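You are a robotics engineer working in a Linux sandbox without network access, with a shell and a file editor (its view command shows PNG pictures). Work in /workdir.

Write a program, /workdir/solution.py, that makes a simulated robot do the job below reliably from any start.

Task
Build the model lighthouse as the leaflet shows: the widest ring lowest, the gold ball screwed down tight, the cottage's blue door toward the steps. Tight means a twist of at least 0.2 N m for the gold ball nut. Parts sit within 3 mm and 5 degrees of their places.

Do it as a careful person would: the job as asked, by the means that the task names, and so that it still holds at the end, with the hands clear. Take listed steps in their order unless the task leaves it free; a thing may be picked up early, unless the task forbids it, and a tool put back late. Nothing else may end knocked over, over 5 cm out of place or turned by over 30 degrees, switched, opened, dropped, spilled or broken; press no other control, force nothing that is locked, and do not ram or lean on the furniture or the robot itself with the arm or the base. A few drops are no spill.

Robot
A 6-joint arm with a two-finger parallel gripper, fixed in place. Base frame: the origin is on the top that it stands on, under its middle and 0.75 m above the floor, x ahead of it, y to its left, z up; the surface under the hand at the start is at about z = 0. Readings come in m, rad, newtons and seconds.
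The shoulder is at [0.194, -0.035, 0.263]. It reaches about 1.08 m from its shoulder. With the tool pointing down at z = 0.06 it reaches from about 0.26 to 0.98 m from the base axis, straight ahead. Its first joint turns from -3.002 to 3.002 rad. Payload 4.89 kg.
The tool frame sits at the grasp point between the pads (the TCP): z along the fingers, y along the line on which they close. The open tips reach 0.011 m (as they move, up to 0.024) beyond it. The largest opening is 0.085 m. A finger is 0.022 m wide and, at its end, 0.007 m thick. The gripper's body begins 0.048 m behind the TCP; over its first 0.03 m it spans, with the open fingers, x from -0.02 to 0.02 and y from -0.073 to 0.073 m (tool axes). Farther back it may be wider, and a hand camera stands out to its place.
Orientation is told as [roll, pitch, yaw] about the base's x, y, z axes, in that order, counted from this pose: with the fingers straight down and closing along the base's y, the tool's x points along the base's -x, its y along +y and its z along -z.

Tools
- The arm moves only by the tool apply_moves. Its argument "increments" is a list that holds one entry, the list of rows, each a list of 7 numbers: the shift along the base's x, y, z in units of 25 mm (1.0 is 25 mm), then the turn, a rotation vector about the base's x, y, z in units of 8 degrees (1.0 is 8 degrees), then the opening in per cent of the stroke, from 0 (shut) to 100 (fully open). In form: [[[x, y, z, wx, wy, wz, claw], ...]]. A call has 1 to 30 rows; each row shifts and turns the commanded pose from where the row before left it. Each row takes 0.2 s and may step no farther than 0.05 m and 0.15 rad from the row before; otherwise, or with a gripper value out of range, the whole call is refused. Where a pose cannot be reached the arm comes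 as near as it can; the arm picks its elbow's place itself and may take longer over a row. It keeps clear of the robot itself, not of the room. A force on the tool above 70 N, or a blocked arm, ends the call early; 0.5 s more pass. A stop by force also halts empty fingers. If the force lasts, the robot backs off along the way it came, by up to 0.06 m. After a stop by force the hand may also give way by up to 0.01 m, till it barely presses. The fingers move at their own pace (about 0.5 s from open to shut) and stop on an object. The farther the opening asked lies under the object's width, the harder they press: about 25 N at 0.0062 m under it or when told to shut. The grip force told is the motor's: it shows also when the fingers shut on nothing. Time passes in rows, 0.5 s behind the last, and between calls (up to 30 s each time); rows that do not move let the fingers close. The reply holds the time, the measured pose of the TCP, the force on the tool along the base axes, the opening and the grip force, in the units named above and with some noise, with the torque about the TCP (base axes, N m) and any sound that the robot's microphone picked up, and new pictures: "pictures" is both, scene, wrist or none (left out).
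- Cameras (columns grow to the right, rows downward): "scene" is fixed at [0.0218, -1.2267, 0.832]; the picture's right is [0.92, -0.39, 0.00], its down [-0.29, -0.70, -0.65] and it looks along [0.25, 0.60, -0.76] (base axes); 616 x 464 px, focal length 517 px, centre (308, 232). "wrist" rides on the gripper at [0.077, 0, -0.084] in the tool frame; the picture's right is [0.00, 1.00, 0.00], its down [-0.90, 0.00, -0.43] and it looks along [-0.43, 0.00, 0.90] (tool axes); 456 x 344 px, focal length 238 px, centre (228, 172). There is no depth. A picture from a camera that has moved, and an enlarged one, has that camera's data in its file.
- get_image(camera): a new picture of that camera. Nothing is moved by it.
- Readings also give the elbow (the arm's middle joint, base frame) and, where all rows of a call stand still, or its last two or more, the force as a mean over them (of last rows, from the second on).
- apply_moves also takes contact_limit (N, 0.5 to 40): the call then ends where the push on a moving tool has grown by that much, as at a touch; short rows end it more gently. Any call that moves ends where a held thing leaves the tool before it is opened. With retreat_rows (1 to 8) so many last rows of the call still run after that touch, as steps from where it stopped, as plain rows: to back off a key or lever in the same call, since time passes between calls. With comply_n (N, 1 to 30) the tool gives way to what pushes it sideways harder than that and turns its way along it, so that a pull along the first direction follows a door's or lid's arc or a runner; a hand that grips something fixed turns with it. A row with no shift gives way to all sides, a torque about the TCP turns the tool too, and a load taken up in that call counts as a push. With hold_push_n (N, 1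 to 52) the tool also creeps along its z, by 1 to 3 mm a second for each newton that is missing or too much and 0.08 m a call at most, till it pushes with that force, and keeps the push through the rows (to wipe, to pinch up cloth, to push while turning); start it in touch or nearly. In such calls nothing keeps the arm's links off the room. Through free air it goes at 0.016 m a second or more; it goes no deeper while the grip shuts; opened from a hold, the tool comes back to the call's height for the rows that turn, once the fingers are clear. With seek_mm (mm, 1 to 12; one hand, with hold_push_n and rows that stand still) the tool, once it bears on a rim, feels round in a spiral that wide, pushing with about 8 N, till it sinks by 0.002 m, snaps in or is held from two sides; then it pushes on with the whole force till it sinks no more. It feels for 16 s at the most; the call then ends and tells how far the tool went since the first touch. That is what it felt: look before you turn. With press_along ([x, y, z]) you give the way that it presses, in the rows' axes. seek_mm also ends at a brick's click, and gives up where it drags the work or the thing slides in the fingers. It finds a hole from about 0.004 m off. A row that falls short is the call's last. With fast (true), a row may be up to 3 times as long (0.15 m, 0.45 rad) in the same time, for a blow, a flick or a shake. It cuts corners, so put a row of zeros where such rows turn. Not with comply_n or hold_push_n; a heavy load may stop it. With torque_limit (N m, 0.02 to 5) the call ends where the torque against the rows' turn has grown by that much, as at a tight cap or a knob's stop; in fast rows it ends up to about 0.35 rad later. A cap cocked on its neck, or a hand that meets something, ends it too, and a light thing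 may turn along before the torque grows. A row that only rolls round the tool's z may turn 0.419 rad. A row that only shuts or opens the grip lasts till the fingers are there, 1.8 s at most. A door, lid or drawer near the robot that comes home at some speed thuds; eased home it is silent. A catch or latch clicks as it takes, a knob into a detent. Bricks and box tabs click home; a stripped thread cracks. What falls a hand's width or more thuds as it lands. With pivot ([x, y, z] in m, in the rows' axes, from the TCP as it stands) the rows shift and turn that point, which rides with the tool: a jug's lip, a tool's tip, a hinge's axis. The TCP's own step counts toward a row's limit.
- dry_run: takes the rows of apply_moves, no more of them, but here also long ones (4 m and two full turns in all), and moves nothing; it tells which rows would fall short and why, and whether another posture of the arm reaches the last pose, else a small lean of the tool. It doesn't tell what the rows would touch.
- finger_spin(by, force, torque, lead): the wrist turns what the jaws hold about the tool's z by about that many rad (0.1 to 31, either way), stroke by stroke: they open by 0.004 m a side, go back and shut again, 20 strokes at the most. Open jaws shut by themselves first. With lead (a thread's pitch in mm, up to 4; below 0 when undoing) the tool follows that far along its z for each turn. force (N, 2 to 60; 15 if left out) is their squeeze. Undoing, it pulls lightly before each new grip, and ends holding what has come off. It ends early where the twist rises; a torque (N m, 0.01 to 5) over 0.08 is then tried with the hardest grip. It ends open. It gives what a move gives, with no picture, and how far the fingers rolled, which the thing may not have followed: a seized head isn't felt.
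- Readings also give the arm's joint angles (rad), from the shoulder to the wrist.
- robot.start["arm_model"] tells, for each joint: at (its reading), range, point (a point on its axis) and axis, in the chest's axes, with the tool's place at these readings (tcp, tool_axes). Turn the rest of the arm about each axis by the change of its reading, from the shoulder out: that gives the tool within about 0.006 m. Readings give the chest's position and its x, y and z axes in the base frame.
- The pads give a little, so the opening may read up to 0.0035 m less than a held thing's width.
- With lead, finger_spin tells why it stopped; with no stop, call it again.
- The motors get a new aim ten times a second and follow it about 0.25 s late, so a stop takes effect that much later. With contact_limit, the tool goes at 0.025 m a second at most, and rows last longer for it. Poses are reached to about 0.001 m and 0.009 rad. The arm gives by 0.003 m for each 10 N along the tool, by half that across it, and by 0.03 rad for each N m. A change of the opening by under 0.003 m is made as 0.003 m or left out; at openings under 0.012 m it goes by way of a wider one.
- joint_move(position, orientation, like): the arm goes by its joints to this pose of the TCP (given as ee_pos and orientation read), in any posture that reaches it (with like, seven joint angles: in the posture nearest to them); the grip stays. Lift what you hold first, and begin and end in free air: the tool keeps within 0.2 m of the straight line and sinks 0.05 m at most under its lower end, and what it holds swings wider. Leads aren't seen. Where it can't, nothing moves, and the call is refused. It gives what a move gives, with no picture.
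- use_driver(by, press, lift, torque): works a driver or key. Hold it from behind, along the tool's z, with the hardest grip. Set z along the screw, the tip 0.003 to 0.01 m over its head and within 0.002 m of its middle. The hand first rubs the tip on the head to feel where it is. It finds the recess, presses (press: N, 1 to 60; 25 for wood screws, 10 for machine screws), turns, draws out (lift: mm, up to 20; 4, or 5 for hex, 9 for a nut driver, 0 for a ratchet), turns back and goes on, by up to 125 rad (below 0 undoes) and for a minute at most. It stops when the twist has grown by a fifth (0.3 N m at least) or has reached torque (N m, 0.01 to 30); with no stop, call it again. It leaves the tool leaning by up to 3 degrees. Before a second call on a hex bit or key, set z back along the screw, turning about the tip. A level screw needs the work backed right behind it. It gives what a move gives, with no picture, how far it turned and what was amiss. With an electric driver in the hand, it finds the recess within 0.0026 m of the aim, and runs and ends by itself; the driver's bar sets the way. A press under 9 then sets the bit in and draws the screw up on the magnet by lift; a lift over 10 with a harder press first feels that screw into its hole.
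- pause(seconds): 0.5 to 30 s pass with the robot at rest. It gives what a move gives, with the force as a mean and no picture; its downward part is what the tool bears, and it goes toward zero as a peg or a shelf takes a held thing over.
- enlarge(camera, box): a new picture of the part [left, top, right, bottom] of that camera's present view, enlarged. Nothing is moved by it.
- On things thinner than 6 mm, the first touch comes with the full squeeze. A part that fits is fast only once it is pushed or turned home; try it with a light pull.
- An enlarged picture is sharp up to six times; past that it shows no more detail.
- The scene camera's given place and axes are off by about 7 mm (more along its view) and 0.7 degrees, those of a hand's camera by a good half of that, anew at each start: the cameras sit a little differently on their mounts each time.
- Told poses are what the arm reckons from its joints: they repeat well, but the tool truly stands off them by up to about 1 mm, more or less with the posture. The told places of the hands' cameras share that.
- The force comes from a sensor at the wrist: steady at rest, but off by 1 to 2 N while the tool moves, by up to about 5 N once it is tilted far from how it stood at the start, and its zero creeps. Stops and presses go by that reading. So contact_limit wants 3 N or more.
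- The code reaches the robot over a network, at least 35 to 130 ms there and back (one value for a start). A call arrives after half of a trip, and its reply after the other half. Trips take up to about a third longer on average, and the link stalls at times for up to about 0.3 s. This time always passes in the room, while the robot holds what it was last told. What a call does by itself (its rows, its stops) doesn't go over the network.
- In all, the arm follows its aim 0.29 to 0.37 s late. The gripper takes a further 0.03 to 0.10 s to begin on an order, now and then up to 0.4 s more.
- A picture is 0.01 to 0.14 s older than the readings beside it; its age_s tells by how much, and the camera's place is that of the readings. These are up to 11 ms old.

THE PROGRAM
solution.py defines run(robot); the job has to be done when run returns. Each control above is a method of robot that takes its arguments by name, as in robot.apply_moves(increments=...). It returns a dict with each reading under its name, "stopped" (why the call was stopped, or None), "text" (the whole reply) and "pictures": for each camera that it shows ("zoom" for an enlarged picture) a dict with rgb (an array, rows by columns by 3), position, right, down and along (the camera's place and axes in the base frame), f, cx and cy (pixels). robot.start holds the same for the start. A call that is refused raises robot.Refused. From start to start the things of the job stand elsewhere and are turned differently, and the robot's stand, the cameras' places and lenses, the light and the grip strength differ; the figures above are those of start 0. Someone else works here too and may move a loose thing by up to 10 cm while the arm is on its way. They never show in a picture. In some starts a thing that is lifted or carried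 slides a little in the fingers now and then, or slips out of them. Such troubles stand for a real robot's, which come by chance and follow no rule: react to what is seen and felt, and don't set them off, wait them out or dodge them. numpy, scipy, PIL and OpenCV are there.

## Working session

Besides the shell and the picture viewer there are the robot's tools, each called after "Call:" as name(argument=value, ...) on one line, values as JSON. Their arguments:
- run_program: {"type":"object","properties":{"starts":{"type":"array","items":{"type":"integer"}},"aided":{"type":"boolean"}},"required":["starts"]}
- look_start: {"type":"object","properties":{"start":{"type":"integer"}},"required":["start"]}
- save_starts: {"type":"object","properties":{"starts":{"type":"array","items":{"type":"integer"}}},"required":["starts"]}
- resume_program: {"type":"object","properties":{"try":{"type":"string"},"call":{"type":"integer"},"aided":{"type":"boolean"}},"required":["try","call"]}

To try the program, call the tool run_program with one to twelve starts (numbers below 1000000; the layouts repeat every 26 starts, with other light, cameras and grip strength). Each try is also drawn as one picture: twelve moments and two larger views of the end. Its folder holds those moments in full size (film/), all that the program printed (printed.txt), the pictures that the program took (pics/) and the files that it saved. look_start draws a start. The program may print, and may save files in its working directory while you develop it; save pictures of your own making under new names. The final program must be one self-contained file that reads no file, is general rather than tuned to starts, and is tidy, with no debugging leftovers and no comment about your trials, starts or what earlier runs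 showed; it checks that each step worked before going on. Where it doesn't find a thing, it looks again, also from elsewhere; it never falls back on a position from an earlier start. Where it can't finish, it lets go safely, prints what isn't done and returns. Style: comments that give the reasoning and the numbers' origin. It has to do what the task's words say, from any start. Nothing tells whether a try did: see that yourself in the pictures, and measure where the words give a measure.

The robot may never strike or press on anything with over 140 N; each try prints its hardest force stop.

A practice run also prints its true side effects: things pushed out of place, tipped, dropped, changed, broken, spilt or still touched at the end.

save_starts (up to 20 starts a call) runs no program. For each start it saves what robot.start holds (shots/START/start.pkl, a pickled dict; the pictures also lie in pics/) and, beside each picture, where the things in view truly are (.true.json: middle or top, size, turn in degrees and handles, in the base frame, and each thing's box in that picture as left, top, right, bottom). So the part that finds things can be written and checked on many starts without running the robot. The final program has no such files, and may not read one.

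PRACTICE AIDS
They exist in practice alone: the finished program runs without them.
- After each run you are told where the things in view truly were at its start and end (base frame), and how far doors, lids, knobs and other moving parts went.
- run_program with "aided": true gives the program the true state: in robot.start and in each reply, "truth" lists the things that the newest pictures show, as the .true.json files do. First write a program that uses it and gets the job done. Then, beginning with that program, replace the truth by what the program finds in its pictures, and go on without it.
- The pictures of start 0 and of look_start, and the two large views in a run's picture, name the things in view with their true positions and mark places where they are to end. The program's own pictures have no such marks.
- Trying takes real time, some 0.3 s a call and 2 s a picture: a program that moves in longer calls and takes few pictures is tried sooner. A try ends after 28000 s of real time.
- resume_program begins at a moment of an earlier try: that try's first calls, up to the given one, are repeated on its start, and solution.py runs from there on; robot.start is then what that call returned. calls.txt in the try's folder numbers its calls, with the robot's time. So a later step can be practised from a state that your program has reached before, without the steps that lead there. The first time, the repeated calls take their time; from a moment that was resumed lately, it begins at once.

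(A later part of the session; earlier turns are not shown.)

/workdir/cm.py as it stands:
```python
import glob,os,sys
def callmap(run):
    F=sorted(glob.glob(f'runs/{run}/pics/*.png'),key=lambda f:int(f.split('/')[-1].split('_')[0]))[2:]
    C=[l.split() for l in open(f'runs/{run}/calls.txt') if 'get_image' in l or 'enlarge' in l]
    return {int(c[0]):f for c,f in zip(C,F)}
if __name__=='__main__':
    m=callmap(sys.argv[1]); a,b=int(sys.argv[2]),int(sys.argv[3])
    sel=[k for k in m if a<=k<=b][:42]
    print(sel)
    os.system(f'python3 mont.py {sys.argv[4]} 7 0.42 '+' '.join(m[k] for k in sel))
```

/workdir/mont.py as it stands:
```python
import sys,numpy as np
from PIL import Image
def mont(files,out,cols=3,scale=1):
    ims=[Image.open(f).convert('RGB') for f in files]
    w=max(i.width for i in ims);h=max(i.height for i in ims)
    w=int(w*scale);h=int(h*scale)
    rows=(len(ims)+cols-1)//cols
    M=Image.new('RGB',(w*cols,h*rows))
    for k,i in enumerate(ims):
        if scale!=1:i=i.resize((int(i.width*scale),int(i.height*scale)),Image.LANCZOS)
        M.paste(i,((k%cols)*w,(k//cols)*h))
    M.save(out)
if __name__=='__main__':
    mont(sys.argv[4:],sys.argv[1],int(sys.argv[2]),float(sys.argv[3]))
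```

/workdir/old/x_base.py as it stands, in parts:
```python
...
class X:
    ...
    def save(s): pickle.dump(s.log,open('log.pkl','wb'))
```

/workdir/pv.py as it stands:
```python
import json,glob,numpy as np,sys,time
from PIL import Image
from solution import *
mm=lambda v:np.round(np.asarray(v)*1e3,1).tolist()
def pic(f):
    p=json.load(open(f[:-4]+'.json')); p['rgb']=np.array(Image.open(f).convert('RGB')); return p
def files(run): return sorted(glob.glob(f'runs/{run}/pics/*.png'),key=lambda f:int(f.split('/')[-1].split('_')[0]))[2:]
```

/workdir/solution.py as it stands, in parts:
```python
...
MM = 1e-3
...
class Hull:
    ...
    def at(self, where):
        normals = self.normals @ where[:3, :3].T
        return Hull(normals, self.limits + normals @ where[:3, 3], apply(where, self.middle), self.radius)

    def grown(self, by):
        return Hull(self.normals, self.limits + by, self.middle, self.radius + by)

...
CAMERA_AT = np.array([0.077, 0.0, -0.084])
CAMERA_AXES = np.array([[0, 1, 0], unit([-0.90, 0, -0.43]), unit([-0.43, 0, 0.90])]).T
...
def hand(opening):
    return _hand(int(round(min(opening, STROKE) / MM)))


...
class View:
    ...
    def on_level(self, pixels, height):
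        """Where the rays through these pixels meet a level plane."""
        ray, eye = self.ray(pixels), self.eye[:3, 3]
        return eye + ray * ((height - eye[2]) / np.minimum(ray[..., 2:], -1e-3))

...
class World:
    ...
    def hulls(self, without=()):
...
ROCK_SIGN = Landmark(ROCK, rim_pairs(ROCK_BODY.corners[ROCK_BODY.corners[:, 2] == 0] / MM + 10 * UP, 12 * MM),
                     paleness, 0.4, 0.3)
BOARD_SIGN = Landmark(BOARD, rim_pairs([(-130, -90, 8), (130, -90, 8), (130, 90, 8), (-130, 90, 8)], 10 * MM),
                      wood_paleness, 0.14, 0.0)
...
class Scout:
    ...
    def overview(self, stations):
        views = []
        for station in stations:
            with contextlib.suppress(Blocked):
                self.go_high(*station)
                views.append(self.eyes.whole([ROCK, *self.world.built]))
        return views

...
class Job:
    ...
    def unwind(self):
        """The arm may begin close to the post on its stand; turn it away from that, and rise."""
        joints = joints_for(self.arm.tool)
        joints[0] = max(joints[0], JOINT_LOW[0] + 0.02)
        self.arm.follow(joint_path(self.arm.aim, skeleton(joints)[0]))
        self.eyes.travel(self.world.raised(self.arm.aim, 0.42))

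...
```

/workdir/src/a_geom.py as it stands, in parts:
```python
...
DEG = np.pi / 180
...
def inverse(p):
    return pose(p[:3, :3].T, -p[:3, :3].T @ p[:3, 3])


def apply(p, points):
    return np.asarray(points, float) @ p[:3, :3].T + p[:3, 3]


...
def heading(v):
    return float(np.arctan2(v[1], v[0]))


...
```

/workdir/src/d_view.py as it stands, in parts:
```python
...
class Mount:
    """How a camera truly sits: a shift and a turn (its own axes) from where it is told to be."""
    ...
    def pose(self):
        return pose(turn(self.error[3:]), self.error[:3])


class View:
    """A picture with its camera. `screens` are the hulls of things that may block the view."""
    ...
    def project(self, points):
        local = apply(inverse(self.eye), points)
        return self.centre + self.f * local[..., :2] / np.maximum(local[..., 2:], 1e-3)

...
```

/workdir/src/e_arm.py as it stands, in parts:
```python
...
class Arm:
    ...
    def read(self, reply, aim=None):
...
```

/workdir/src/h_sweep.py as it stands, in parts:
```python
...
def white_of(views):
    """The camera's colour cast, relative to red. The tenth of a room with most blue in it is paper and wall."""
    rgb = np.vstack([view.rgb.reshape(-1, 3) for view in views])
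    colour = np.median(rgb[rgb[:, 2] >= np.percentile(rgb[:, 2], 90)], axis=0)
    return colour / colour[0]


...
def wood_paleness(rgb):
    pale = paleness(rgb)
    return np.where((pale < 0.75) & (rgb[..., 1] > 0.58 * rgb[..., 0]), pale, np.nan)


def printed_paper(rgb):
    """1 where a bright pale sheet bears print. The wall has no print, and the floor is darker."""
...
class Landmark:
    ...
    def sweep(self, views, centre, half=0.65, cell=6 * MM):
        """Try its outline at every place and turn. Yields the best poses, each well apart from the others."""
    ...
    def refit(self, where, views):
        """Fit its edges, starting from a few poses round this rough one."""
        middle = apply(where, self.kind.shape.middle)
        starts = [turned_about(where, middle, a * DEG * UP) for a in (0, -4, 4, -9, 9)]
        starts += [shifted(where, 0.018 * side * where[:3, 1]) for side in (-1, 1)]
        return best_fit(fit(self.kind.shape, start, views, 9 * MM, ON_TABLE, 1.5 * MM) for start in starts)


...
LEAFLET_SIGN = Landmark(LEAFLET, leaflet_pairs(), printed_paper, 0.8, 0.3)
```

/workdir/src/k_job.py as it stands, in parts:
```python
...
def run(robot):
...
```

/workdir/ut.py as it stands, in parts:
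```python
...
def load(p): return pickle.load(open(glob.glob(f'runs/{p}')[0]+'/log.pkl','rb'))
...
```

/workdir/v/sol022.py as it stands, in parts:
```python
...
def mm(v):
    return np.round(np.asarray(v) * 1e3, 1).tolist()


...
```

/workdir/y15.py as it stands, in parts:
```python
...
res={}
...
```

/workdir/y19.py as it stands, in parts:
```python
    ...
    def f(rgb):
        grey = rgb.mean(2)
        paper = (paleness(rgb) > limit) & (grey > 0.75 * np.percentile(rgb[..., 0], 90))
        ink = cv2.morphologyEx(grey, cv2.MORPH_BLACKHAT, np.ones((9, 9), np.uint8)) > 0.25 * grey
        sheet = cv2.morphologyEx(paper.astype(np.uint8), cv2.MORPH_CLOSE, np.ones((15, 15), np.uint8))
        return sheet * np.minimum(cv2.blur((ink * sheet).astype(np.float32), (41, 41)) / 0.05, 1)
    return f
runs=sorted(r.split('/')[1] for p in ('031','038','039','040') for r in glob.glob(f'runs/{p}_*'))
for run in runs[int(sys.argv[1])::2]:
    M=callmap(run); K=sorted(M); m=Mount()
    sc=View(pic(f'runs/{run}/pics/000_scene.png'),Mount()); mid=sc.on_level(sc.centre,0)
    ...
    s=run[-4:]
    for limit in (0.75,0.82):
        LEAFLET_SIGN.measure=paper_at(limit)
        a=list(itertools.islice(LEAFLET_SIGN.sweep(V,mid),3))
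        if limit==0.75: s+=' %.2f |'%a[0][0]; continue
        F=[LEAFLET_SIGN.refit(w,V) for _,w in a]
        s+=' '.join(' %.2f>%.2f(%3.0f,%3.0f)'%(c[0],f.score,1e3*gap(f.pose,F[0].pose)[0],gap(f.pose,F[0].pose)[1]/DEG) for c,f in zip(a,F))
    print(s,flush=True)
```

```bash
cd /workdir && sed -n 75,210p src/d_view.py | grep -n "seen\|score" | cut -c1-160; python3 - <<'E'
s=open('y19.py').read()
s=s[:s.index("    for limit in (0.75")]+'''    a=list(itertools.islice(LEAFLET_SIGN.sweep(V,mid),3))
    F=[LEAFLET_SIGN.refit(w,V) for _,w in a]
    res[run[-4:]]=[(c[0],f.score,f.seen,f.pose,heading(-apply(inverse(f.pose),mid))/DEG,np.linalg.norm(f.pose[:3,3]-mid)) for c,f in zip(a,F)]
pickle.dump(res,open(f'v/y20_{sys.argv[1]}.pkl','wb'))
'''
s=s.replace("for run in runs[","res={}\nfor run in runs[")
open('y20.py','w').write(s)
E
export OMP_NUM_THREADS=1; (timeout 570 python3 y20.py 0 &  timeout 570 python3 y20.py 1 ; wait); python3 - <<'E'
import pickle,numpy as np
r={**pickle.load(open('v/y20_0.pkl','rb')),**pickle.load(open('v/y20_1.pkl','rb'))}
for k in sorted(r): print(k,' | '.join('%.2f %.2f s%.2f b%4.0f'%(c[0],c[1],c[2],c[4]) for c in r[k]))
E
```

```text
27:        # An edge seen end-on has no direction in the picture.
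67:        seen = apply(inverse(eye), points)
68:        push = np.c_[self.normal, -(self.normal * seen[:, :2]).sum(1) / seen[:, 2]]
70:        return np.c_[world, np.cross(points - where[:3, 3], world)], -np.c_[push, np.cross(seen, push)]
75:    the share `seen` of them all; the share `score` of these lie on an edge, and `weakest` in the worst picture."""
80:        self.score, self.seen = float(trust.sum() / max(len(trust), 12)), len(trust) / max(expected, 1)
90:    return max(fits, key=lambda one: one.score)
115:            if shape.round:     # its turn about its own axis cannot be seen, so it is held
1000 0.92 0.64 s0.24 b -38 | 0.69 0.52 s0.24 b -33 | 0.60 0.27 s0.23 b -50
1001 0.80 0.63 s0.29 b -44 | 0.62 0.47 s0.29 b -26 | 0.58 0.39 s0.22 b  89
1002 0.80 0.64 s0.28 b -45 | 0.71 0.43 s0.29 b -29 | 0.60 0.32 s0.23 b  88
1003 0.79 0.62 s0.28 b -51 | 0.69 0.43 s0.30 b -34 | 0.55 0.44 s0.28 b  99
1004 0.85 0.57 s0.27 b -44 | 0.69 0.43 s0.27 b -28 | 0.62 0.29 s0.25 b  88
1005 0.73 0.59 s0.28 b -48 | 0.68 0.38 s0.29 b -35 | 0.58 0.26 s0.25 b  87
1006 0.70 0.47 s0.29 b -55 | 0.62 0.63 s0.26 b -59 | 0.57 0.38 s0.33 b -42
1007 0.91 0.69 s0.23 b -34 | 0.72 0.48 s0.27 b -19 | 0.60 0.27 s0.22 b -47
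1008 0.78 0.54 s0.29 b -49 | 0.63 0.38 s0.30 b -33 | 0.58 0.33 s0.23 b  87
1009 0.72 0.70 s0.30 b -54 | 0.69 0.45 s0.33 b -41 | 0.58 0.20 s0.27 b  85
1010 0.82 0.63 s0.32 b -41 | 0.65 0.36 s0.32 b -13 | 0.57 0.16 s0.32 b 118
1011 0.77 0.38 s0.32 b -72 | 0.59 0.26 s0.37 b -61 | 0.51 0.18 s0.36 b  89
1012 0.80 0.61 s0.25 b -41 | 0.62 0.41 s0.24 b -27 | 0.54 0.36 s0.21 b  87
1013 0.78 0.65 s0.32 b -56 | 0.68 0.48 s0.33 b -50 | 0.60 0.22 s0.28 b  87
1014 0.84 0.59 s0.26 b -45 | 0.71 0.46 s0.27 b -30 | 0.63 0.32 s0.26 b  89
1015 0.68 0.61 s0.26 b -66 | 0.64 0.45 s0.30 b -62 | 0.55 0.33 s0.16 b  41
1016 0.83 0.63 s0.36 b -54 | 0.68 0.48 s0.38 b -36 | 0.60 0.24 s0.26 b  91
1017 0.76 0.59 s0.33 b -58 | 0.69 0.35 s0.36 b -45 | 0.60 0.27 s0.26 b  87
1018 0.74 0.34 s0.34 b -48 | 0.71 0.59 s0.31 b -57 | 0.60 0.24 s0.27 b  85
1019 0.76 0.69 s0.30 b -51 | 0.64 0.46 s0.32 b -35 | 0.61 0.28 s0.26 b  87
1020 0.84 0.57 s0.30 b -69 | 0.61 0.32 s0.33 b -66 | 0.57 0.16 s0.35 b  86
1021 0.83 0.61 s0.28 b -41 | 0.70 0.30 s0.28 b -26 | 0.56 0.27 s0.26 b  91
1022 0.66 0.39 s0.24 b  73 | 0.62 0.49 s0.18 b -70 | 0.56 0.30 s0.26 b -61
1023 0.65 0.62 s0.28 b -49 | 0.62 0.37 s0.30 b -34 | 0.59 0.35 s0.24 b  87
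1024 0.79 0.52 s0.35 b -55 | 0.63 0.37 s0.38 b -38 | 0.62 0.28 s0.27 b  91
1025 0.78 0.56 s0.29 b -55 | 0.63 0.37 s0.33 b -41 | 0.59 0.30 s0.26 b  86
1026 0.89 0.59 s0.23 b -38 | 0.68 0.45 s0.24 b -33 | 0.59 0.35 s0.22 b -54
1027 0.79 0.66 s0.31 b -52 | 0.65 0.30 s0.32 b -30 | 0.59 0.23 s0.25 b  87
1028 0.85 0.55 s0.32 b -64 | 0.62 0.35 s0.38 b -55 | 0.61 0.44 s0.29 b -68
1029 0.74 0.51 s0.25 b -69 | 0.67 0.24 s0.32 b  83 | 0.64 0.31 s0.30 b -62
1030 0.94 0.69 s0.30 b -86 | 0.70 0.40 s0.24 b -86 | 0.59 0.34 s0.37 b -84
1031 0.80 0.40 s0.33 b -62 | 0.67 0.24 s0.34 b -53 | 0.64 0.19 s0.36 b  84
1032 0.79 0.58 s0.29 b -47 | 0.63 0.26 s0.28 b -21 | 0.58 0.23 s0.23 b  88
1033 0.79 0.61 s0.27 b -47 | 0.72 0.33 s0.27 b -26 | 0.61 0.24 s0.24 b  86
1034 0.86 0.60 s0.23 b -37 | 0.64 0.40 s0.26 b -21 | 0.61 0.29 s0.26 b  89
1035 0.85 0.64 s0.33 b -47 | 0.68 0.44 s0.35 b -23 | 0.59 0.21 s0.29 b  95
1036 0.81 0.69 s0.22 b -35 | 0.63 0.16 s0.25 b   4 | 0.59 0.28 s0.25 b  89
1037 0.69 0.64 s0.31 b -53 | 0.62 0.44 s0.34 b -44 | 0.60 0.22 s0.24 b  87
1038 0.86 0.72 s0.23 b -37 | 0.72 0.33 s0.15 b  -1 | 0.63 0.42 s0.26 b -21
1039 0.81 0.65 s0.29 b -46 | 0.70 0.46 s0.30 b -29 | 0.62 0.32 s0.24 b  89
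1040 0.86 0.72 s0.26 b -78 | 0.66 0.32 s0.33 b -76 | 0.63 0.43 s0.32 b  70
1041 0.85 0.58 s0.30 b -52 | 0.65 0.31 s0.31 b -43 | 0.63 0.29 s0.26 b  87
1042 0.69 0.50 s0.25 b -58 | 0.67 0.27 s0.29 b -42 | 0.55 0.62 s0.19 b -19
1043 0.76 0.64 s0.29 b -50 | 0.69 0.44 s0.31 b -37 | 0.58 0.23 s0.24 b  87
1044 0.82 0.59 s0.25 b -42 | 0.71 0.29 s0.25 b -14 | 0.59 0.31 s0.17 b -11
1045 0.76 0.71 s0.28 b -56 | 0.65 0.30 s0.31 b -40 | 0.63 0.27 s0.29 b  84
1046 0.72 0.66 s0.29 b -51 | 0.65 0.40 s0.31 b -44 | 0.58 0.29 s0.17 b  -3
1047 0.75 0.62 s0.24 b -46 | 0.69 0.47 s0.25 b -35 | 0.60 0.33 s0.26 b  84
```

```bash
cd /workdir && cat > y21.py <<'E'
exec(open('pv.py').read())
from cm import callmap
import pickle
r={**pickle.load(open('v/y20_0.pkl','rb')),**pickle.load(open('v/y20_1.pkl','rb'))}
rows=[]
for run,i in (('038_start1022',1),('038_start1023',0),('040_start1042',0)):
    M=callmap(run); K=sorted(M); m=Mount(); row=[]
    V=[View(pic(M[k]),m) for k in K[:4]]; w=white_of(V)
    for v in V:
        p=printed_paper(v.rgb/w); im=v.rgb.copy(); im[...,0]*=1-0.6*p; im=np.ascontiguousarray(im.astype(np.uint8))
        for a,b in v.project(apply(r[run[-4:]][i][3],LEAFLET_SIGN.pairs)):
            if np.abs(np.r_[a,b]).max()<2000: cv2.circle(im,tuple(map(int,a)),2,(255,0,0),-1); cv2.circle(im,tuple(map(int,b)),2,(0,0,255),-1)
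        row.append(im)
    rows.append(np.hstack(row))
Image.fromarray(np.vstack(rows)).save('v/m.png')
E
python3 y21.py
```

```text
(no output)
```

View /workdir/v/m.png

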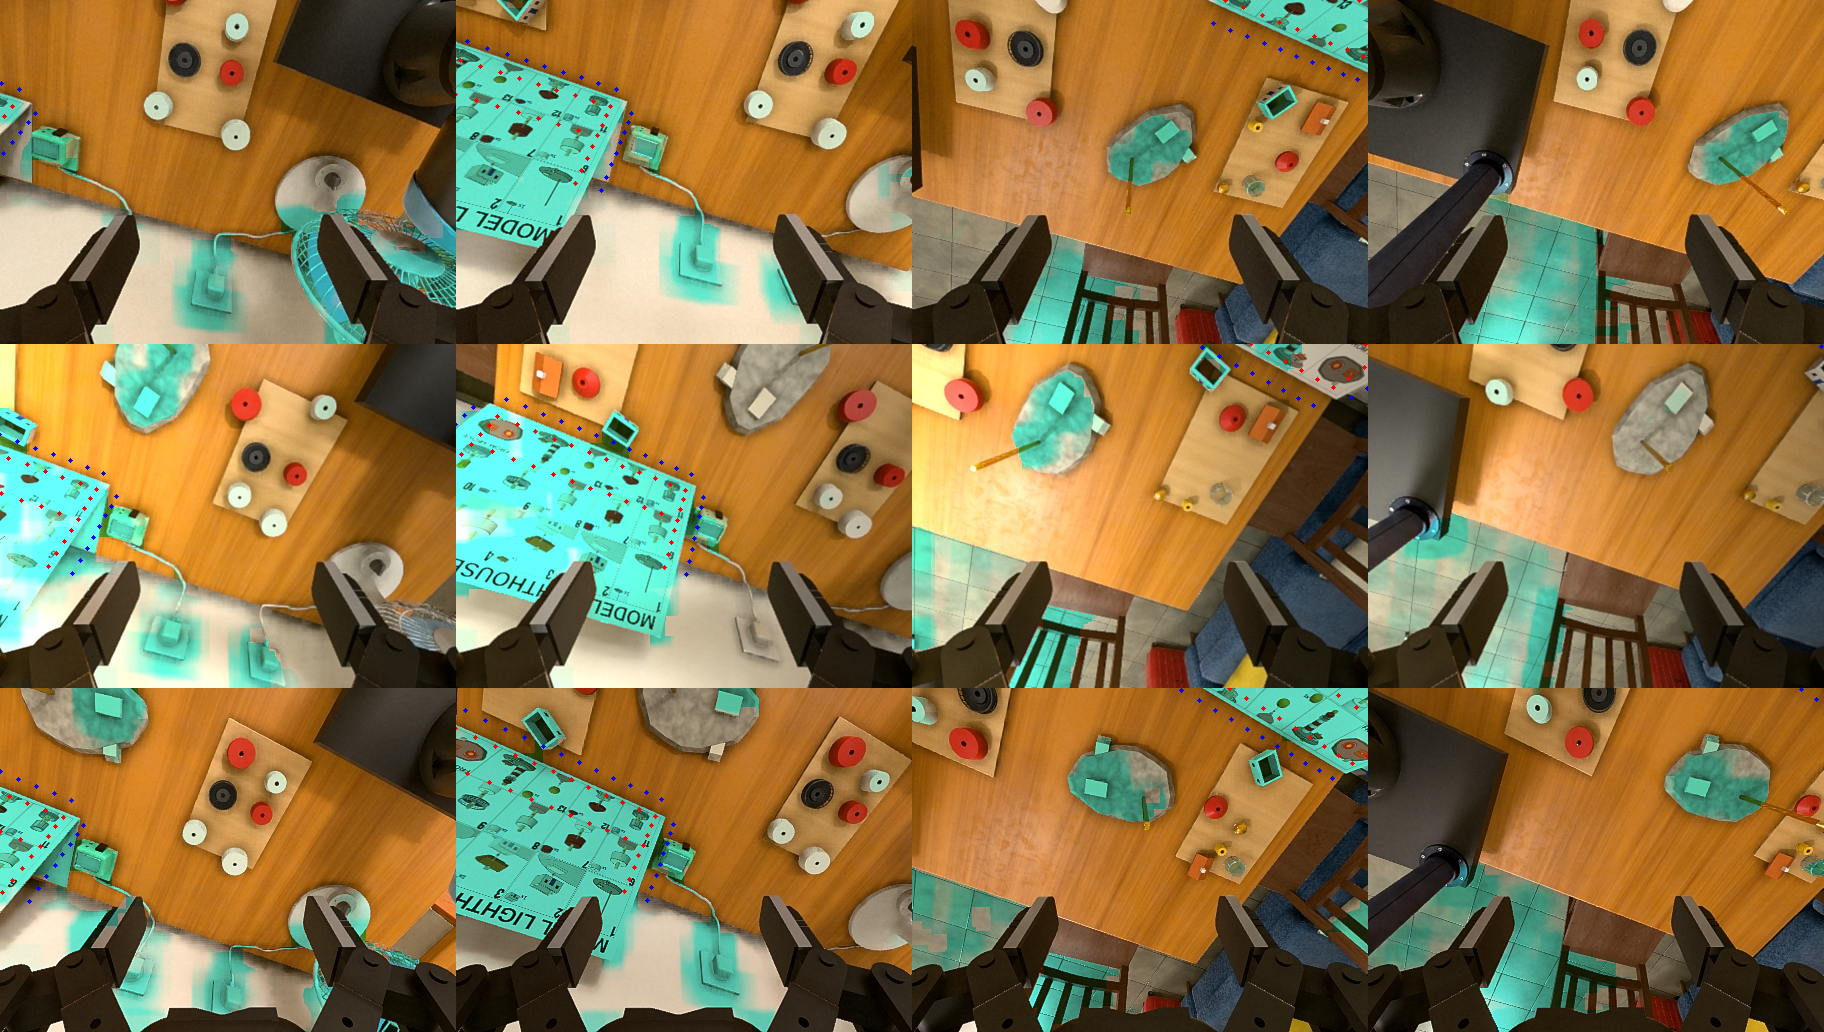

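```bash
cd /workdir && cp solution.py keep_tmp.py && cat >> solution.py <<'E'


def run(robot):
    job = Job(robot)
    job.unwind()
    print([len(job.scout.overview(stations)) for stations in job.scout.ROUNDS])
E
```

```text
(no output)
```

Call:
run_program(starts=[1022,1023,1015,1042,1006,1018,1024,1032])

```text
start 1022: the program ran to its end; ended at 42 s after 22 calls; force stops 0; side effects: none; picture: runs/041_start1022/film.png
truly, at the start (base frame, m): grey model rock middle [0.096, -0.641, 0.112], turned -30.0 degrees; widest white tower ring middle [0.299, -0.223, 0.021], turned -150.0 degrees; wide red tower ring middle [0.098, -0.405, 0.021], turned 134.0 degrees; middle white tower ring middle [0.294, -0.385, 0.021], turned 7.0 degrees; narrow red tower ring middle [0.191, -0.271, 0.021], turned -85.0 degrees; narrowest white tower ring middle [0.12, -0.287, 0.021], turned 163.0 degrees; gallery middle [0.199, -0.358, 0.016], turned -85.0 degrees; yellow lens middle [0.216, -0.815, 0.02], turned 169.0 degrees; lantern glass middle [0.097, -0.882, 0.024], turned 172.0 degrees; round red roof middle [0.17, -0.927, 0.019], turned -97.0 degrees; white cottage middle [0.272, -0.826, 0.023], turned 149.0 degrees; cottage roof middle [0.271, -0.927, 0.025], turned 5.0 degrees; gold ball nut middle [0.067, -0.823, 0.02], turned 111.0 degrees; lighthouse parts board middle [0.183, -0.893, 0.004], turned -85.0 degrees
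truly, at the end (base frame, m): grey model rock middle [0.096, -0.641, 0.112], turned -30.0 degrees; widest white tower ring middle [0.299, -0.223, 0.021], turned -150.0 degrees; wide red tower ring middle [0.098, -0.405, 0.021], turned 134.0 degrees; middle white tower ring middle [0.294, -0.385, 0.021], turned 7.0 degrees; narrow red tower ring middle [0.191, -0.271, 0.021], turned -85.0 degrees; narrowest white tower ring middle [0.12, -0.287, 0.021], turned 163.0 degrees; gallery middle [0.199, -0.358, 0.016], turned -85.0 degrees; yellow lens middle [0.216, -0.815, 0.02], turned 169.0 degrees; lantern glass middle [0.097, -0.882, 0.024], turned 172.0 degrees; round red roof middle [0.17, -0.927, 0.019], turned -97.0 degrees; white cottage middle [0.272, -0.826, 0.023], turned 149.0 degrees; cottage roof middle [0.271, -0.927, 0.025], turned 5.0 degrees; gold ball nut middle [0.067, -0.823, 0.02], turned 111.0 degrees; lighthouse ring board middle [0.195, -0.314, 0.004], turned -85.0 degrees
truly, parts that move: desk fan vanes turns from 0 (shut) to 180 (open) degrees: 0 at the start, 0 to 0 on the way, 0 at the end; mosquito heater switch turns from -7 (shut) to 7 (open) degrees: -7 at the start, -7 to -7 on the way, -7 at the end
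[4, 6]

start 1023: the program ran to its end; ended at 39 s after 22 calls; force stops 0; side effects: none; picture: runs/041_start1023/film.png
truly, at the start (base frame, m): grey model rock middle [0.231, -0.541, 0.112], turned -14.0 degrees; widest white tower ring middle [0.417, -0.217, 0.021], turned 60.0 degrees; wide red tower ring middle [0.22, -0.372, 0.019], turned -1.0 degrees; middle white tower ring middle [0.385, -0.314, 0.021], turned -90.0 degrees; narrow red tower ring middle [0.3, -0.226, 0.021], turned -90.0 degrees; narrowest white tower ring middle [0.172, -0.241, 0.021], turned -120.0 degrees; gallery middle [0.3, -0.314, 0.016], turned -90.0 degrees; yellow lens middle [0.183, -0.838, 0.02], turned -170.0 degrees; lantern glass middle [0.233, -0.89, 0.024], turned 147.0 degrees; round red roof middle [0.371, -0.838, 0.019], turned 104.0 degrees; white cottage middle [0.42, -0.758, 0.02], turned -106.0 degrees; cottage roof middle [0.385, -0.902, 0.025], turned 0.0 degrees; gold ball nut middle [0.182, -0.773, 0.02], turned 34.0 degrees; mosquito heater switch middle [0.51, -0.51, 0.025], turned to -7.0 degrees (shut -7.0, open 7.0); lighthouse ring board middle [0.3, -0.27, 0.004], turned -90.0 degrees; mosquito mat heater middle [0.558, -0.52, 0.028], turned -90.0 degrees
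truly, at the end (base frame, m): grey model rock middle [0.231, -0.541, 0.112], turned -14.0 degrees; widest white tower ring middle [0.417, -0.217, 0.021], turned 60.0 degrees; wide red tower ring middle [0.22, -0.372, 0.019], turned -1.0 degrees; middle white tower ring middle [0.385, -0.314, 0.021], turned -90.0 degrees; narrow red tower ring middle [0.3, -0.226, 0.021], turned -90.0 degrees; narrowest white tower ring middle [0.172, -0.241, 0.021], turned -120.0 degrees; gallery middle [0.3, -0.314, 0.016], turned -90.0 degrees; yellow lens middle [0.183, -0.838, 0.02], turned -170.0 degrees; lantern glass middle [0.233, -0.89, 0.024], turned 147.0 degrees; round red roof middle [0.371, -0.838, 0.019], turned 104.0 degrees; white cottage middle [0.42, -0.758, 0.02], turned -106.0 degrees; cottage roof middle [0.385, -0.902, 0.025], turned 0.0 degrees; gold ball nut middle [0.182, -0.773, 0.02], turned 34.0 degrees
truly, parts that move: mosquito heater switch turns from -7 (shut) to 7 (open) degrees: -7 at the start, -7 to -7 on the way, -7 at the end
[4, 6]

start 1015: the program ran to its end; ended at 41 s after 22 calls; force stops 0; side effects: none; picture: runs/041_start1015/film.png
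truly, at the start (base frame, m): grey model rock middle [0.099, -0.668, 0.112], turned -136.0 degrees; widest white tower ring middle [0.31, -0.246, 0.021], turned 117.0 degrees; wide red tower ring middle [0.072, -0.379, 0.021], turned -101.0 degrees; middle white tower ring middle [0.335, -0.351, 0.019], turned 86.0 degrees; narrow red tower ring middle [0.196, -0.282, 0.021], turned -89.0 degrees; narrowest white tower ring middle [0.081, -0.298, 0.021], turned -32.0 degrees; gallery middle [0.197, -0.37, 0.016], turned -89.0 degrees; yellow lens middle [0.221, -0.947, 0.02], turned 178.0 degrees; lantern glass middle [0.11, -0.95, 0.024], turned -90.0 degrees; round red roof middle [0.178, -0.858, 0.019], turned -180.0 degrees; white cottage middle [0.29, -0.834, 0.023], turned -160.0 degrees; cottage roof middle [0.298, -0.937, 0.025], turned -86.0 degrees; gold ball nut middle [0.003, -0.896, 0.013], turned -100.0 degrees
truly, at the end (base frame, m): grey model rock middle [0.099, -0.668, 0.112], turned -136.0 degrees; widest white tower ring middle [0.31, -0.246, 0.021], turned 117.0 degrees; wide red tower ring middle [0.072, -0.379, 0.021], turned -101.0 degrees; middle white tower ring middle [0.335, -0.351, 0.019], turned 86.0 degrees; narrow red tower ring middle [0.196, -0.282, 0.021], turned -89.0 degrees; narrowest white tower ring middle [0.081, -0.298, 0.021], turned -32.0 degrees; gallery middle [0.197, -0.37, 0.016], turned -89.0 degrees; yellow lens middle [0.221, -0.947, 0.02], turned 178.0 degrees; lantern glass middle [0.11, -0.95, 0.024], turned -90.0 degrees; round red roof middle [0.178, -0.858, 0.019], turned -180.0 degrees; white cottage middle [0.29, -0.834, 0.023], turned -160.0 degrees; cottage roof middle [0.298, -0.937, 0.025],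 turned -86.0 degrees; gold ball nut middle [0.003, -0.896, 0.013], turned -100.0 degrees; lighthouse ring board middle [0.196, -0.326, 0.004], turned -89.0 degrees
truly, parts that move: desk fan vanes turns from 0 (shut) to 180 (open) degrees: 0 at the start, 0 to 0 on the way, 0 at the end; mosquito heater switch turns from -7 (shut) to 7 (open) degrees: -7 at the start, -7 to -7 on the way, -7 at the end
[4, 6]

start 1042: the program ran to its end; ended at 39 s after 22 calls; force stops 0; side effects: none; picture: runs/041_start1042/film.png
truly, at the start (base frame, m): grey model rock middle [0.269, -0.598, 0.112], turned 103.0 degrees; widest white tower ring middle [0.423, -0.23, 0.021], turned 71.0 degrees; wide red tower ring middle [0.215, -0.314, 0.021], turned -90.0 degrees; middle white tower ring middle [0.396, -0.338, 0.021], turned -89.0 degrees; narrow red tower ring middle [0.3, -0.226, 0.021], turned -90.0 degrees; narrowest white tower ring middle [0.234, -0.23, 0.021], turned 138.0 degrees; gallery middle [0.3, -0.314, 0.016], turned -90.0 degrees; yellow lens middle [0.231, -0.85, 0.02], turned 5.0 degrees; lantern glass middle [0.21, -0.9, 0.024], turned -90.0 degrees; round red roof middle [0.306, -0.792, 0.019], turned 11.0 degrees; white cottage middle [0.411, -0.833, 0.023], turned 53.0 degrees; cottage roof middle [0.176, -0.833, 0.025], turned 8.0 degrees; gold ball nut middle [0.29, -0.862, 0.02], turned -137.0 degrees; desk fan vanes middle [0.445, 0.06, 0.265], turned to 0.0 degrees (shut 0.0, open 180.0); desk fan plug middle [0.688, -0.12, 0.15], turned -90.0 degrees; desk fan middle [0.485, 0.071, 0.2], turned -75.0 degrees
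truly, at the end (base frame, m): grey model rock middle [0.269, -0.598, 0.112], turned 103.0 degrees; widest white tower ring middle [0.423, -0.23, 0.021], turned 71.0 degrees; wide red tower ring middle [0.215, -0.314, 0.021], turned -90.0 degrees; middle white tower ring middle [0.396, -0.338, 0.021], turned -89.0 degrees; narrow red tower ring middle [0.3, -0.226, 0.021], turned -90.0 degrees; narrowest white tower ring middle [0.234, -0.23, 0.021], turned 138.0 degrees; gallery middle [0.3, -0.314, 0.016], turned -90.0 degrees; yellow lens middle [0.231, -0.85, 0.02], turned 5.0 degrees; lantern glass middle [0.21, -0.9, 0.024], turned -90.0 degrees; round red roof middle [0.306, -0.792, 0.019], turned 11.0 degrees; white cottage middle [0.411, -0.833, 0.023], turned 53.0 degrees; cottage roof middle [0.176, -0.833, 0.025], turned 8.0 degrees; gold ball nut middle [0.29, -0.862, 0.02], turned -137.0 degrees
truly, parts that move: desk fan vanes turns from 0 (shut) to 180 (open) degrees: 0 at the start, 0 to 0 on the way, 0 at the end; mosquito heater switch turns from -7 (shut) to 7 (open) degrees: -7 at the start, -7 to -7 on the way, -7 at the end
[4, 6]

start 1006: the program ran to its end; ended at 41 s after 22 calls; force stops 0; side effects: none; picture: runs/041_start1006/film.png
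truly, at the start (base frame, m): grey model rock middle [0.547, -0.271, 0.112], turned -128.0 degrees; widest white tower ring middle [0.44, 0.125, 0.02], turned -127.0 degrees; wide red tower ring middle [0.4, -0.138, 0.021], turned 135.0 degrees; middle white tower ring middle [0.518, 0.069, 0.021], turned 172.0 degrees; narrow red tower ring middle [0.44, -0.011, 0.021], turned 82.0 degrees; narrowest white tower ring middle [0.347, -0.043, 0.021], turned -45.0 degrees; gallery middle [0.548, -0.04, 0.015], turned 165.0 degrees; yellow lens middle [0.728, -0.49, 0.02], turned 167.0 degrees; lantern glass middle [0.799, -0.496, 0.024], turned -111.0 degrees; round red roof middle [0.773, -0.386, 0.019], turned 168.0 degrees; white cottage middle [0.817, -0.325, 0.022], turned 153.0 degrees; cottage roof middle [0.927, -0.387, 0.025], turned 3.0 degrees; gold ball nut middle [0.862, -0.472, 0.02], turned -43.0 degrees; lighthouse ring board middle [0.438, -0.014, 0.004], turned -45.0 degrees
truly, at the end (base frame, m): grey model rock middle [0.547, -0.271, 0.112], turned -128.0 degrees; widest white tower ring middle [0.44, 0.125, 0.02], turned -127.0 degrees; wide red tower ring middle [0.4, -0.138, 0.021], turned 135.0 degrees; middle white tower ring middle [0.518, 0.069, 0.021], turned 172.0 degrees; narrow red tower ring middle [0.44, -0.011, 0.021], turned 82.0 degrees; narrowest white tower ring middle [0.347, -0.043, 0.021], turned -45.0 degrees; gallery middle [0.548, -0.04, 0.015], turned 165.0 degrees; yellow lens middle [0.728, -0.49, 0.02], turned 167.0 degrees; lantern glass middle [0.799, -0.496, 0.024], turned -111.0 degrees; round red roof middle [0.773, -0.386, 0.019], turned 168.0 degrees; white cottage middle [0.817, -0.325, 0.022], turned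 153.0 degrees; cottage roof middle [0.927, -0.387, 0.025], turned 3.0 degrees; gold ball nut middle [0.862, -0.472, 0.02], turned -43.0 degrees
truly, parts that move: desk fan vanes turns from 0 (shut) to 180 (open) degrees: 0 at the start, 0 to 0 on the way, 0 at the end; mosquito heater switch turns from -7 (shut) to 7 (open) degrees: -7 at the start, -7 to -7 on the way, -7 at the end
[4, 6]

start 1018: the program ran to its end; ended at 43 s after 22 calls; force stops 0; side effects: none; picture: runs/041_start1018/film.png
truly, at the start (base frame, m): grey model rock middle [0.241, -0.538, 0.112], turned 176.0 degrees; widest white tower ring middle [0.439, -0.19, 0.019], turned -152.0 degrees; wide red tower ring middle [0.159, -0.358, 0.019], turned 100.0 degrees; middle white tower ring middle [0.428, -0.328, 0.021], turned -15.0 degrees; narrow red tower ring middle [0.3, -0.226, 0.021], turned -90.0 degrees; narrowest white tower ring middle [0.215, -0.226, 0.021], turned -90.0 degrees; gallery middle [0.3, -0.314, 0.016], turned -90.0 degrees; yellow lens middle [0.393, -0.832, 0.02], turned 13.0 degrees; lantern glass middle [0.175, -0.864, 0.024], turned -164.0 degrees; round red roof middle [0.269, -0.782, 0.019], turned 174.0 degrees; white cottage middle [0.342, -0.808, 0.023], turned -92.0 degrees; cottage roof middle [0.363, -0.899, 0.025], turned -2.0 degrees; gold ball nut middle [0.475, -0.794, 0.013], turned 104.0 degrees
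truly, at the end (base frame, m): grey model rock middle [0.241, -0.538, 0.112], turned 176.0 degrees; widest white tower ring middle [0.439, -0.19, 0.019], turned -152.0 degrees; wide red tower ring middle [0.159, -0.358, 0.019], turned 100.0 degrees; middle white tower ring middle [0.428, -0.328, 0.021], turned -15.0 degrees; narrow red tower ring middle [0.3, -0.226, 0.021], turned -90.0 degrees; narrowest white tower ring middle [0.215, -0.226, 0.021], turned -90.0 degrees; gallery middle [0.3, -0.314, 0.016], turned -90.0 degrees; yellow lens middle [0.393, -0.832, 0.02], turned 13.0 degrees; lantern glass middle [0.175, -0.864, 0.024], turned -164.0 degrees; round red roof middle [0.269, -0.782, 0.019], turned 174.0 degrees; white cottage middle [0.342, -0.808, 0.023], turned -92.0 degrees; cottage roof middle [0.363, -0.899, 0.025], turned -2.0 degrees; gold ball nut middle [0.475, -0.794, 0.013], turned 104.0 degrees
truly, parts that move: mosquito heater switch turns from -7 (shut) to 7 (open) degrees: -7 at the start, -7 to -7 on the way, -7 at the end
[4, 6]

start 1024: the program ran to its end; ended at 40 s after 22 calls; force stops 0; side effects: none; picture: runs/041_start1024/film.png
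truly, at the start (base frame, m): grey model rock middle [0.233, -0.633, 0.112], turned -81.0 degrees; widest white tower ring middle [0.409, -0.254, 0.021], turned 81.0 degrees; wide red tower ring middle [0.166, -0.357, 0.021], turned -115.0 degrees; middle white tower ring middle [0.433, -0.362, 0.019], turned 67.0 degrees; narrow red tower ring middle [0.317, -0.258, 0.021], turned 25.0 degrees; narrowest white tower ring middle [0.16, -0.257, 0.02], turned -147.0 degrees; gallery middle [0.319, -0.365, 0.016], turned -39.0 degrees; yellow lens middle [0.195, -0.791, 0.02], turned 127.0 degrees; lantern glass middle [0.259, -0.815, 0.024], turned 176.0 degrees; round red roof middle [0.32, -0.829, 0.019], turned -173.0 degrees; white cottage middle [0.428, -0.779, 0.021], turned 98.0 degrees; cottage roof middle [0.417, -0.883, 0.025], turned 24.0 degrees; gold ball nut middle [0.322, -0.887, 0.02], turned -135.0 degrees
truly, at the end (base frame, m): grey model rock middle [0.233, -0.633, 0.112], turned -81.0 degrees; widest white tower ring middle [0.409, -0.254, 0.021], turned 81.0 degrees; wide red tower ring middle [0.166, -0.357, 0.021], turned -115.0 degrees; middle white tower ring middle [0.433, -0.362, 0.019], turned 67.0 degrees; narrow red tower ring middle [0.317, -0.258, 0.021], turned 25.0 degrees; narrowest white tower ring middle [0.16, -0.257, 0.02], turned -147.0 degrees; gallery middle [0.319, -0.365, 0.016], turned -39.0 degrees; yellow lens middle [0.195, -0.791, 0.02], turned 127.0 degrees; lantern glass middle [0.259, -0.815, 0.024], turned 176.0 degrees; round red roof middle [0.32, -0.829, 0.019], turned -173.0 degrees; white cottage middle [0.428, -0.779, 0.021], turned 98.0 degrees; cottage roof middle [0.417, -0.883, 0.025], turned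 24.0 degrees; gold ball nut middle [0.322, -0.887, 0.02], turned -135.0 degrees
truly, parts that move: mosquito heater switch turns from -7 (shut) to 7 (open) degrees: -7 at the start, -7 to -7 on the way, -7 at the end
[4, 6]

start 1032: the program ran to its end; ended at 40 s after 22 calls; force stops 0; side effects: none; picture: runs/041_start1032/film.png
truly, at the start (base frame, m): grey model rock middle [0.547, -0.271, 0.112], turned -128.0 degrees; widest white tower ring middle [0.44, 0.125, 0.02], turned -127.0 degrees; wide red tower ring middle [0.4, -0.138, 0.021], turned 135.0 degrees; middle white tower ring middle [0.518, 0.069, 0.021], turned 172.0 degrees; narrow red tower ring middle [0.44, -0.011, 0.021], turned 82.0 degrees; narrowest white tower ring middle [0.347, -0.043, 0.021], turned -45.0 degrees; gallery middle [0.548, -0.04, 0.015], turned 165.0 degrees; yellow lens middle [0.728, -0.49, 0.02], turned 167.0 degrees; lantern glass middle [0.799, -0.496, 0.024], turned -111.0 degrees; round red roof middle [0.773, -0.386, 0.019], turned 168.0 degrees; white cottage middle [0.817, -0.325, 0.022], turned 153.0 degrees; cottage roof middle [0.927, -0.387, 0.025], turned 3.0 degrees; gold ball nut middle [0.862, -0.472, 0.02], turned -43.0 degrees; lighthouse ring board middle [0.438, -0.014, 0.004], turned -45.0 degrees; mosquito mat heater plug middle [0.769, 0.204, 0.15], turned -45.0 degrees; mosquito heater switch middle [0.757, -0.035, 0.025], turned to -7.0 degrees (shut -7.0, open 7.0)
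truly, at the end (base frame, m): grey model rock middle [0.547, -0.271, 0.112], turned -128.0 degrees; widest white tower ring middle [0.44, 0.125, 0.02], turned -127.0 degrees; wide red tower ring middle [0.4, -0.138, 0.021], turned 135.0 degrees; middle white tower ring middle [0.518, 0.069, 0.021], turned 172.0 degrees; narrow red tower ring middle [0.44, -0.011, 0.021], turned 82.0 degrees; narrowest white tower ring middle [0.347, -0.043, 0.021], turned -45.0 degrees; gallery middle [0.548, -0.04, 0.015], turned 165.0 degrees; yellow lens middle [0.728, -0.49, 0.02], turned 167.0 degrees; lantern glass middle [0.799, -0.496, 0.024], turned -111.0 degrees; round red roof middle [0.773, -0.386, 0.019], turned 168.0 degrees; white cottage middle [0.817, -0.325, 0.022], turned 153.0 degrees; cottage roof middle [0.927, -0.387, 0.025], turned 3.0 degrees; gold ball nut middle [0.862, -0.472, 0.02], turned -43.0 degrees
truly, parts that move: mosquito heater switch turns from -7 (shut) to 7 (open) degrees: -7 at the start, -7 to -7 on the way, -7 at the end
[4, 6]
```

```bash
cd /workdir && cp keep_tmp.py solution.py && cat > y22.py <<'E'
exec(open('pv.py').read())
import sys,pickle
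from cm import callmap
runs=sorted(r.split('/')[1] for r in glob.glob('runs/041_*'))+['040_start1039']
for run in runs[int(sys.argv[1])::2]:
    M=callmap(run); K=sorted(M); m=Mount()
    sc=View(pic(f'runs/{run}/pics/000_scene.png'),Mount()); mid=sc.on_level(sc.centre,0)
    V=[View(pic(M[k]),m) for k in K[:10]]
    for v in V:
        tool=v.told@inverse(pose(CAMERA_AXES,CAMERA_AT)); v.screens=[h.at(tool).grown(0.7*MM) for h in hand(0.085).hulls[:-2]]
    t=time.time()
    a=list(itertools.islice(LEAFLET_SIGN.sweep(V,mid),3))
    F=[LEAFLET_SIGN.refit(w,V) for _,w in a]
    s=run[-4:]+' '+' | '.join('%.2f %.2f b%4.0f'%(c[0],f.score,heading(-apply(inverse(f.pose),mid))/DEG) for c,f in zip(a,F))
    s+='  B '+' '.join('%.2f'%c[0] for c in itertools.islice(BOARD_SIGN.sweep(V,mid),3))
    a=list(itertools.islice(ROCK_SIGN.sweep(V,mid),3)); F=[ROCK_SIGN.refit(w,V) for _,w in a]
    s+='  R '+' '.join('%.2f>%.2f(%d)'%(c[0],f.score,heading(f.pose[:3,0])/DEG) for c,f in zip(a,F))
    print(s,round(time.time()-t),flush=True)
E
export OMP_NUM_THREADS=1; (timeout 570 python3 y22.py 0 &  timeout 570 python3 y22.py 1 ; wait)
```

```text
1006 0.87 0.47 b -56 | 0.65 0.39 b -63 | 0.65 0.30 b -46  B 0.95 0.75 0.54  R 0.94>0.37(-128) 0.89>0.12(56) 0.66>0.12(-110) 22
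1015 0.92 0.57 b -67 | 0.62 0.33 b -61 | 0.62 0.45 b -70  B 0.93 0.82 0.57  R 0.98>0.14(46) 0.96>0.52(-136) 0.66>0.14(-173) 22
1018 0.85 0.58 b -57 | 0.73 0.40 b -63 | 0.71 0.34 b -43  B 0.95 0.80 0.51  R 0.98>0.50(175) 0.96>0.15(-2) 0.65>0.19(141) 22
1022 0.92 0.45 b -66 | 0.63 0.37 b -72 | 0.62 0.27 b  72  B 0.96 0.82 0.69  R 0.97>0.15(152) 0.96>0.44(-31) 0.67>0.12(-164) 23
1023 0.74 0.52 b -49 | 0.66 0.15 b -84 | 0.60 0.37 b -57  B 0.97 0.82 0.56  R 0.98>0.18(160) 0.95>0.56(-14) 0.68>0.13(-155) 22
1024 0.87 0.56 b -55 | 0.65 0.21 b -94 | 0.60 0.25 b -46  B 0.88 0.68 0.50  R 0.97>0.17(94) 0.96>0.59(-81) 0.67>0.08(-89) 22
1032 0.91 0.57 b -47 | 0.68 0.37 b -55 | 0.63 0.33 b -28  B 0.95 0.72 0.51  R 0.97>0.47(-127) 0.96>0.13(53) 0.67>0.13(-137) 23
1042 0.82 0.52 b -57 | 0.67 0.46 b -64 | 0.63 0.27 b -45  B 0.91 0.89 0.57  R 1.00>0.17(-86) 0.99>0.44(103) 0.68>0.13(-152) 23
1039 0.88 0.61 b -47 | 0.70 0.48 b -55 | 0.64 0.44 b -30  B 1.00 0.68 0.62  R 0.96>0.19(-112) 0.96>0.58(72) 0.63>0.15(80) 21
```

```bash
cd /workdir && python3 - <<'E'
s=open('y22.py').read()
s=s[:s.index("    t=time.time()")]+'''    a=list(itertools.islice(BOARD_SIGN.sweep(V,mid),3)); F=[BOARD_SIGN.refit(w,V) for _,w in a]
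    print(run[-4:],' '.join('%.2f>%.2f %s %d |'%(c[0],f.score,mm(f.pose[:2,3]),heading(f.pose[:3,0])/DEG) for c,f in zip(a,F)),flush=True)
'''
open('y23.py','w').write(s)
E
export OMP_NUM_THREADS=1; (timeout 570 python3 y23.py 0 &  timeout 570 python3 y23.py 1 ; wait)
```

```text
1015 0.93>0.52 [197.9, -904.2] 0 | 0.82>0.45 [197.3, -329.7] 0 | 0.57>0.25 [16.2, -94.0] 0 |
1006 0.95>0.40 [852.0, -437.9] 46 | 0.75>0.37 [433.6, -9.6] 45 | 0.54>0.26 [791.5, -443.8] 137 |
1022 0.96>0.56 [184.7, -892.4] 4 | 0.82>0.42 [189.9, -314.3] 6 | 0.69>0.20 [11.0, -74.5] 0 |
1018 0.95>0.62 [280.9, -845.4] 177 | 0.80>0.55 [301.2, -271.7] 0 | 0.51>0.30 [243.4, -804.3] 87 |
1024 0.88>0.75 [300.1, -861.4] 0 | 0.68>0.57 [296.2, -294.1] 0 | 0.50>0.36 [259.6, -822.0] 90 |
1023 0.97>0.66 [299.7, -860.7] 0 | 0.82>0.61 [297.7, -269.6] 0 | 0.56>0.45 [46.9, -40.5] 90 |
1042 0.91>0.53 [295.8, -272.5] 0 | 0.89>0.48 [297.4, -856.6] 0 | 0.57>0.29 [7.4, -92.6] 0 |
1032 0.95>0.54 [837.4, -433.5] 46 | 0.72>0.44 [436.7, -17.3] 45 | 0.51>0.33 [781.5, -436.9] 137 |
1039 1.00>0.78 [311.2, -837.3] 4 | 0.68>0.48 [280.8, -275.5] 1 | 0.62>0.42 [312.1, -1083.2] 0 |
```

```bash
cd /workdir && python3 - <<'E'
s=open('y22.py').read()
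s=s[:s.index("    t=time.time()")]+'''    s=run[-4:]
    for lim in (0,0.45,0.55):
        def f(rgb):
            w=wood_paleness(rgb); return w*(rgb[...,0]>lim*np.percentile(rgb[...,0],90))
        BOARD_SIGN.measure=f
        s+=' | '+' '.join('%.2f'%c[0] for c in itertools.islice(BOARD_SIGN.sweep(V,mid),3))
    print(s,flush=True)
'''
open('y23.py','w').write(s)
s=s.replace("runs=sorted(r.split('/')[1] for r in glob.glob('runs/041_*'))+['040_start1039']","runs=sorted(r.split('/')[1] for p in ('031','038','039','040') for r in glob.glob(f'runs/{p}_*'))").replace("K[:10]","K[:4]")
open('y24.py','w').write(s)
E
export OMP_NUM_THREADS=1; (timeout 200 python3 y23.py 0 &  timeout 200 python3 y23.py 1 ; wait); (timeout 370 python3 y24.py 0 > v/a0.txt &  timeout 370 python3 y24.py 1 > v/a1.txt; wait); cat v/a0.txt v/a1.txt | tr -d '|' | python3 -c "
import numpy as np,sys
a=np.loadtxt(sys.stdin); print(len(a)); print('min',a.min(0)[1:]); print('max',a.max(0)[1:]); print('loss',(a[:,2]-a[:,5]).max(),(a[:,2]-a[:,8]).max())"
```

```text
1015 | 0.93 0.82 0.57 | 0.89 0.82 0.54 | 0.88 0.82 0.53
1006 | 0.95 0.75 0.54 | 0.92 0.75 0.56 | 0.89 0.73 0.55
1022 | 0.96 0.82 0.69 | 0.96 0.82 0.62 | 0.94 0.79 0.59
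1018 | 0.95 0.80 0.51 | 0.95 0.80 0.54 | 0.95 0.80 0.51
1024 | 0.88 0.68 0.50 | 0.88 0.68 0.51 | 0.88 0.65 0.51
1023 | 0.97 0.82 0.56 | 0.94 0.79 0.58 | 0.94 0.79 0.55
1042 | 0.91 0.89 0.57 | 0.91 0.87 0.50 | 0.91 0.86 0.52
1032 | 0.95 0.72 0.51 | 0.92 0.71 0.54 | 0.93 0.71 0.54
1039 | 1.00 0.68 0.62 | 0.99 0.68 0.66 | 0.95 0.68 0.67
48
min [0.81 0.66 0.47 0.79 0.65 0.48 0.78 0.65 0.48]
max [1.   0.91 0.57 1.   0.9  0.72 0.99 0.88 0.72]
loss 0.05999999999999994 0.09999999999999998
```

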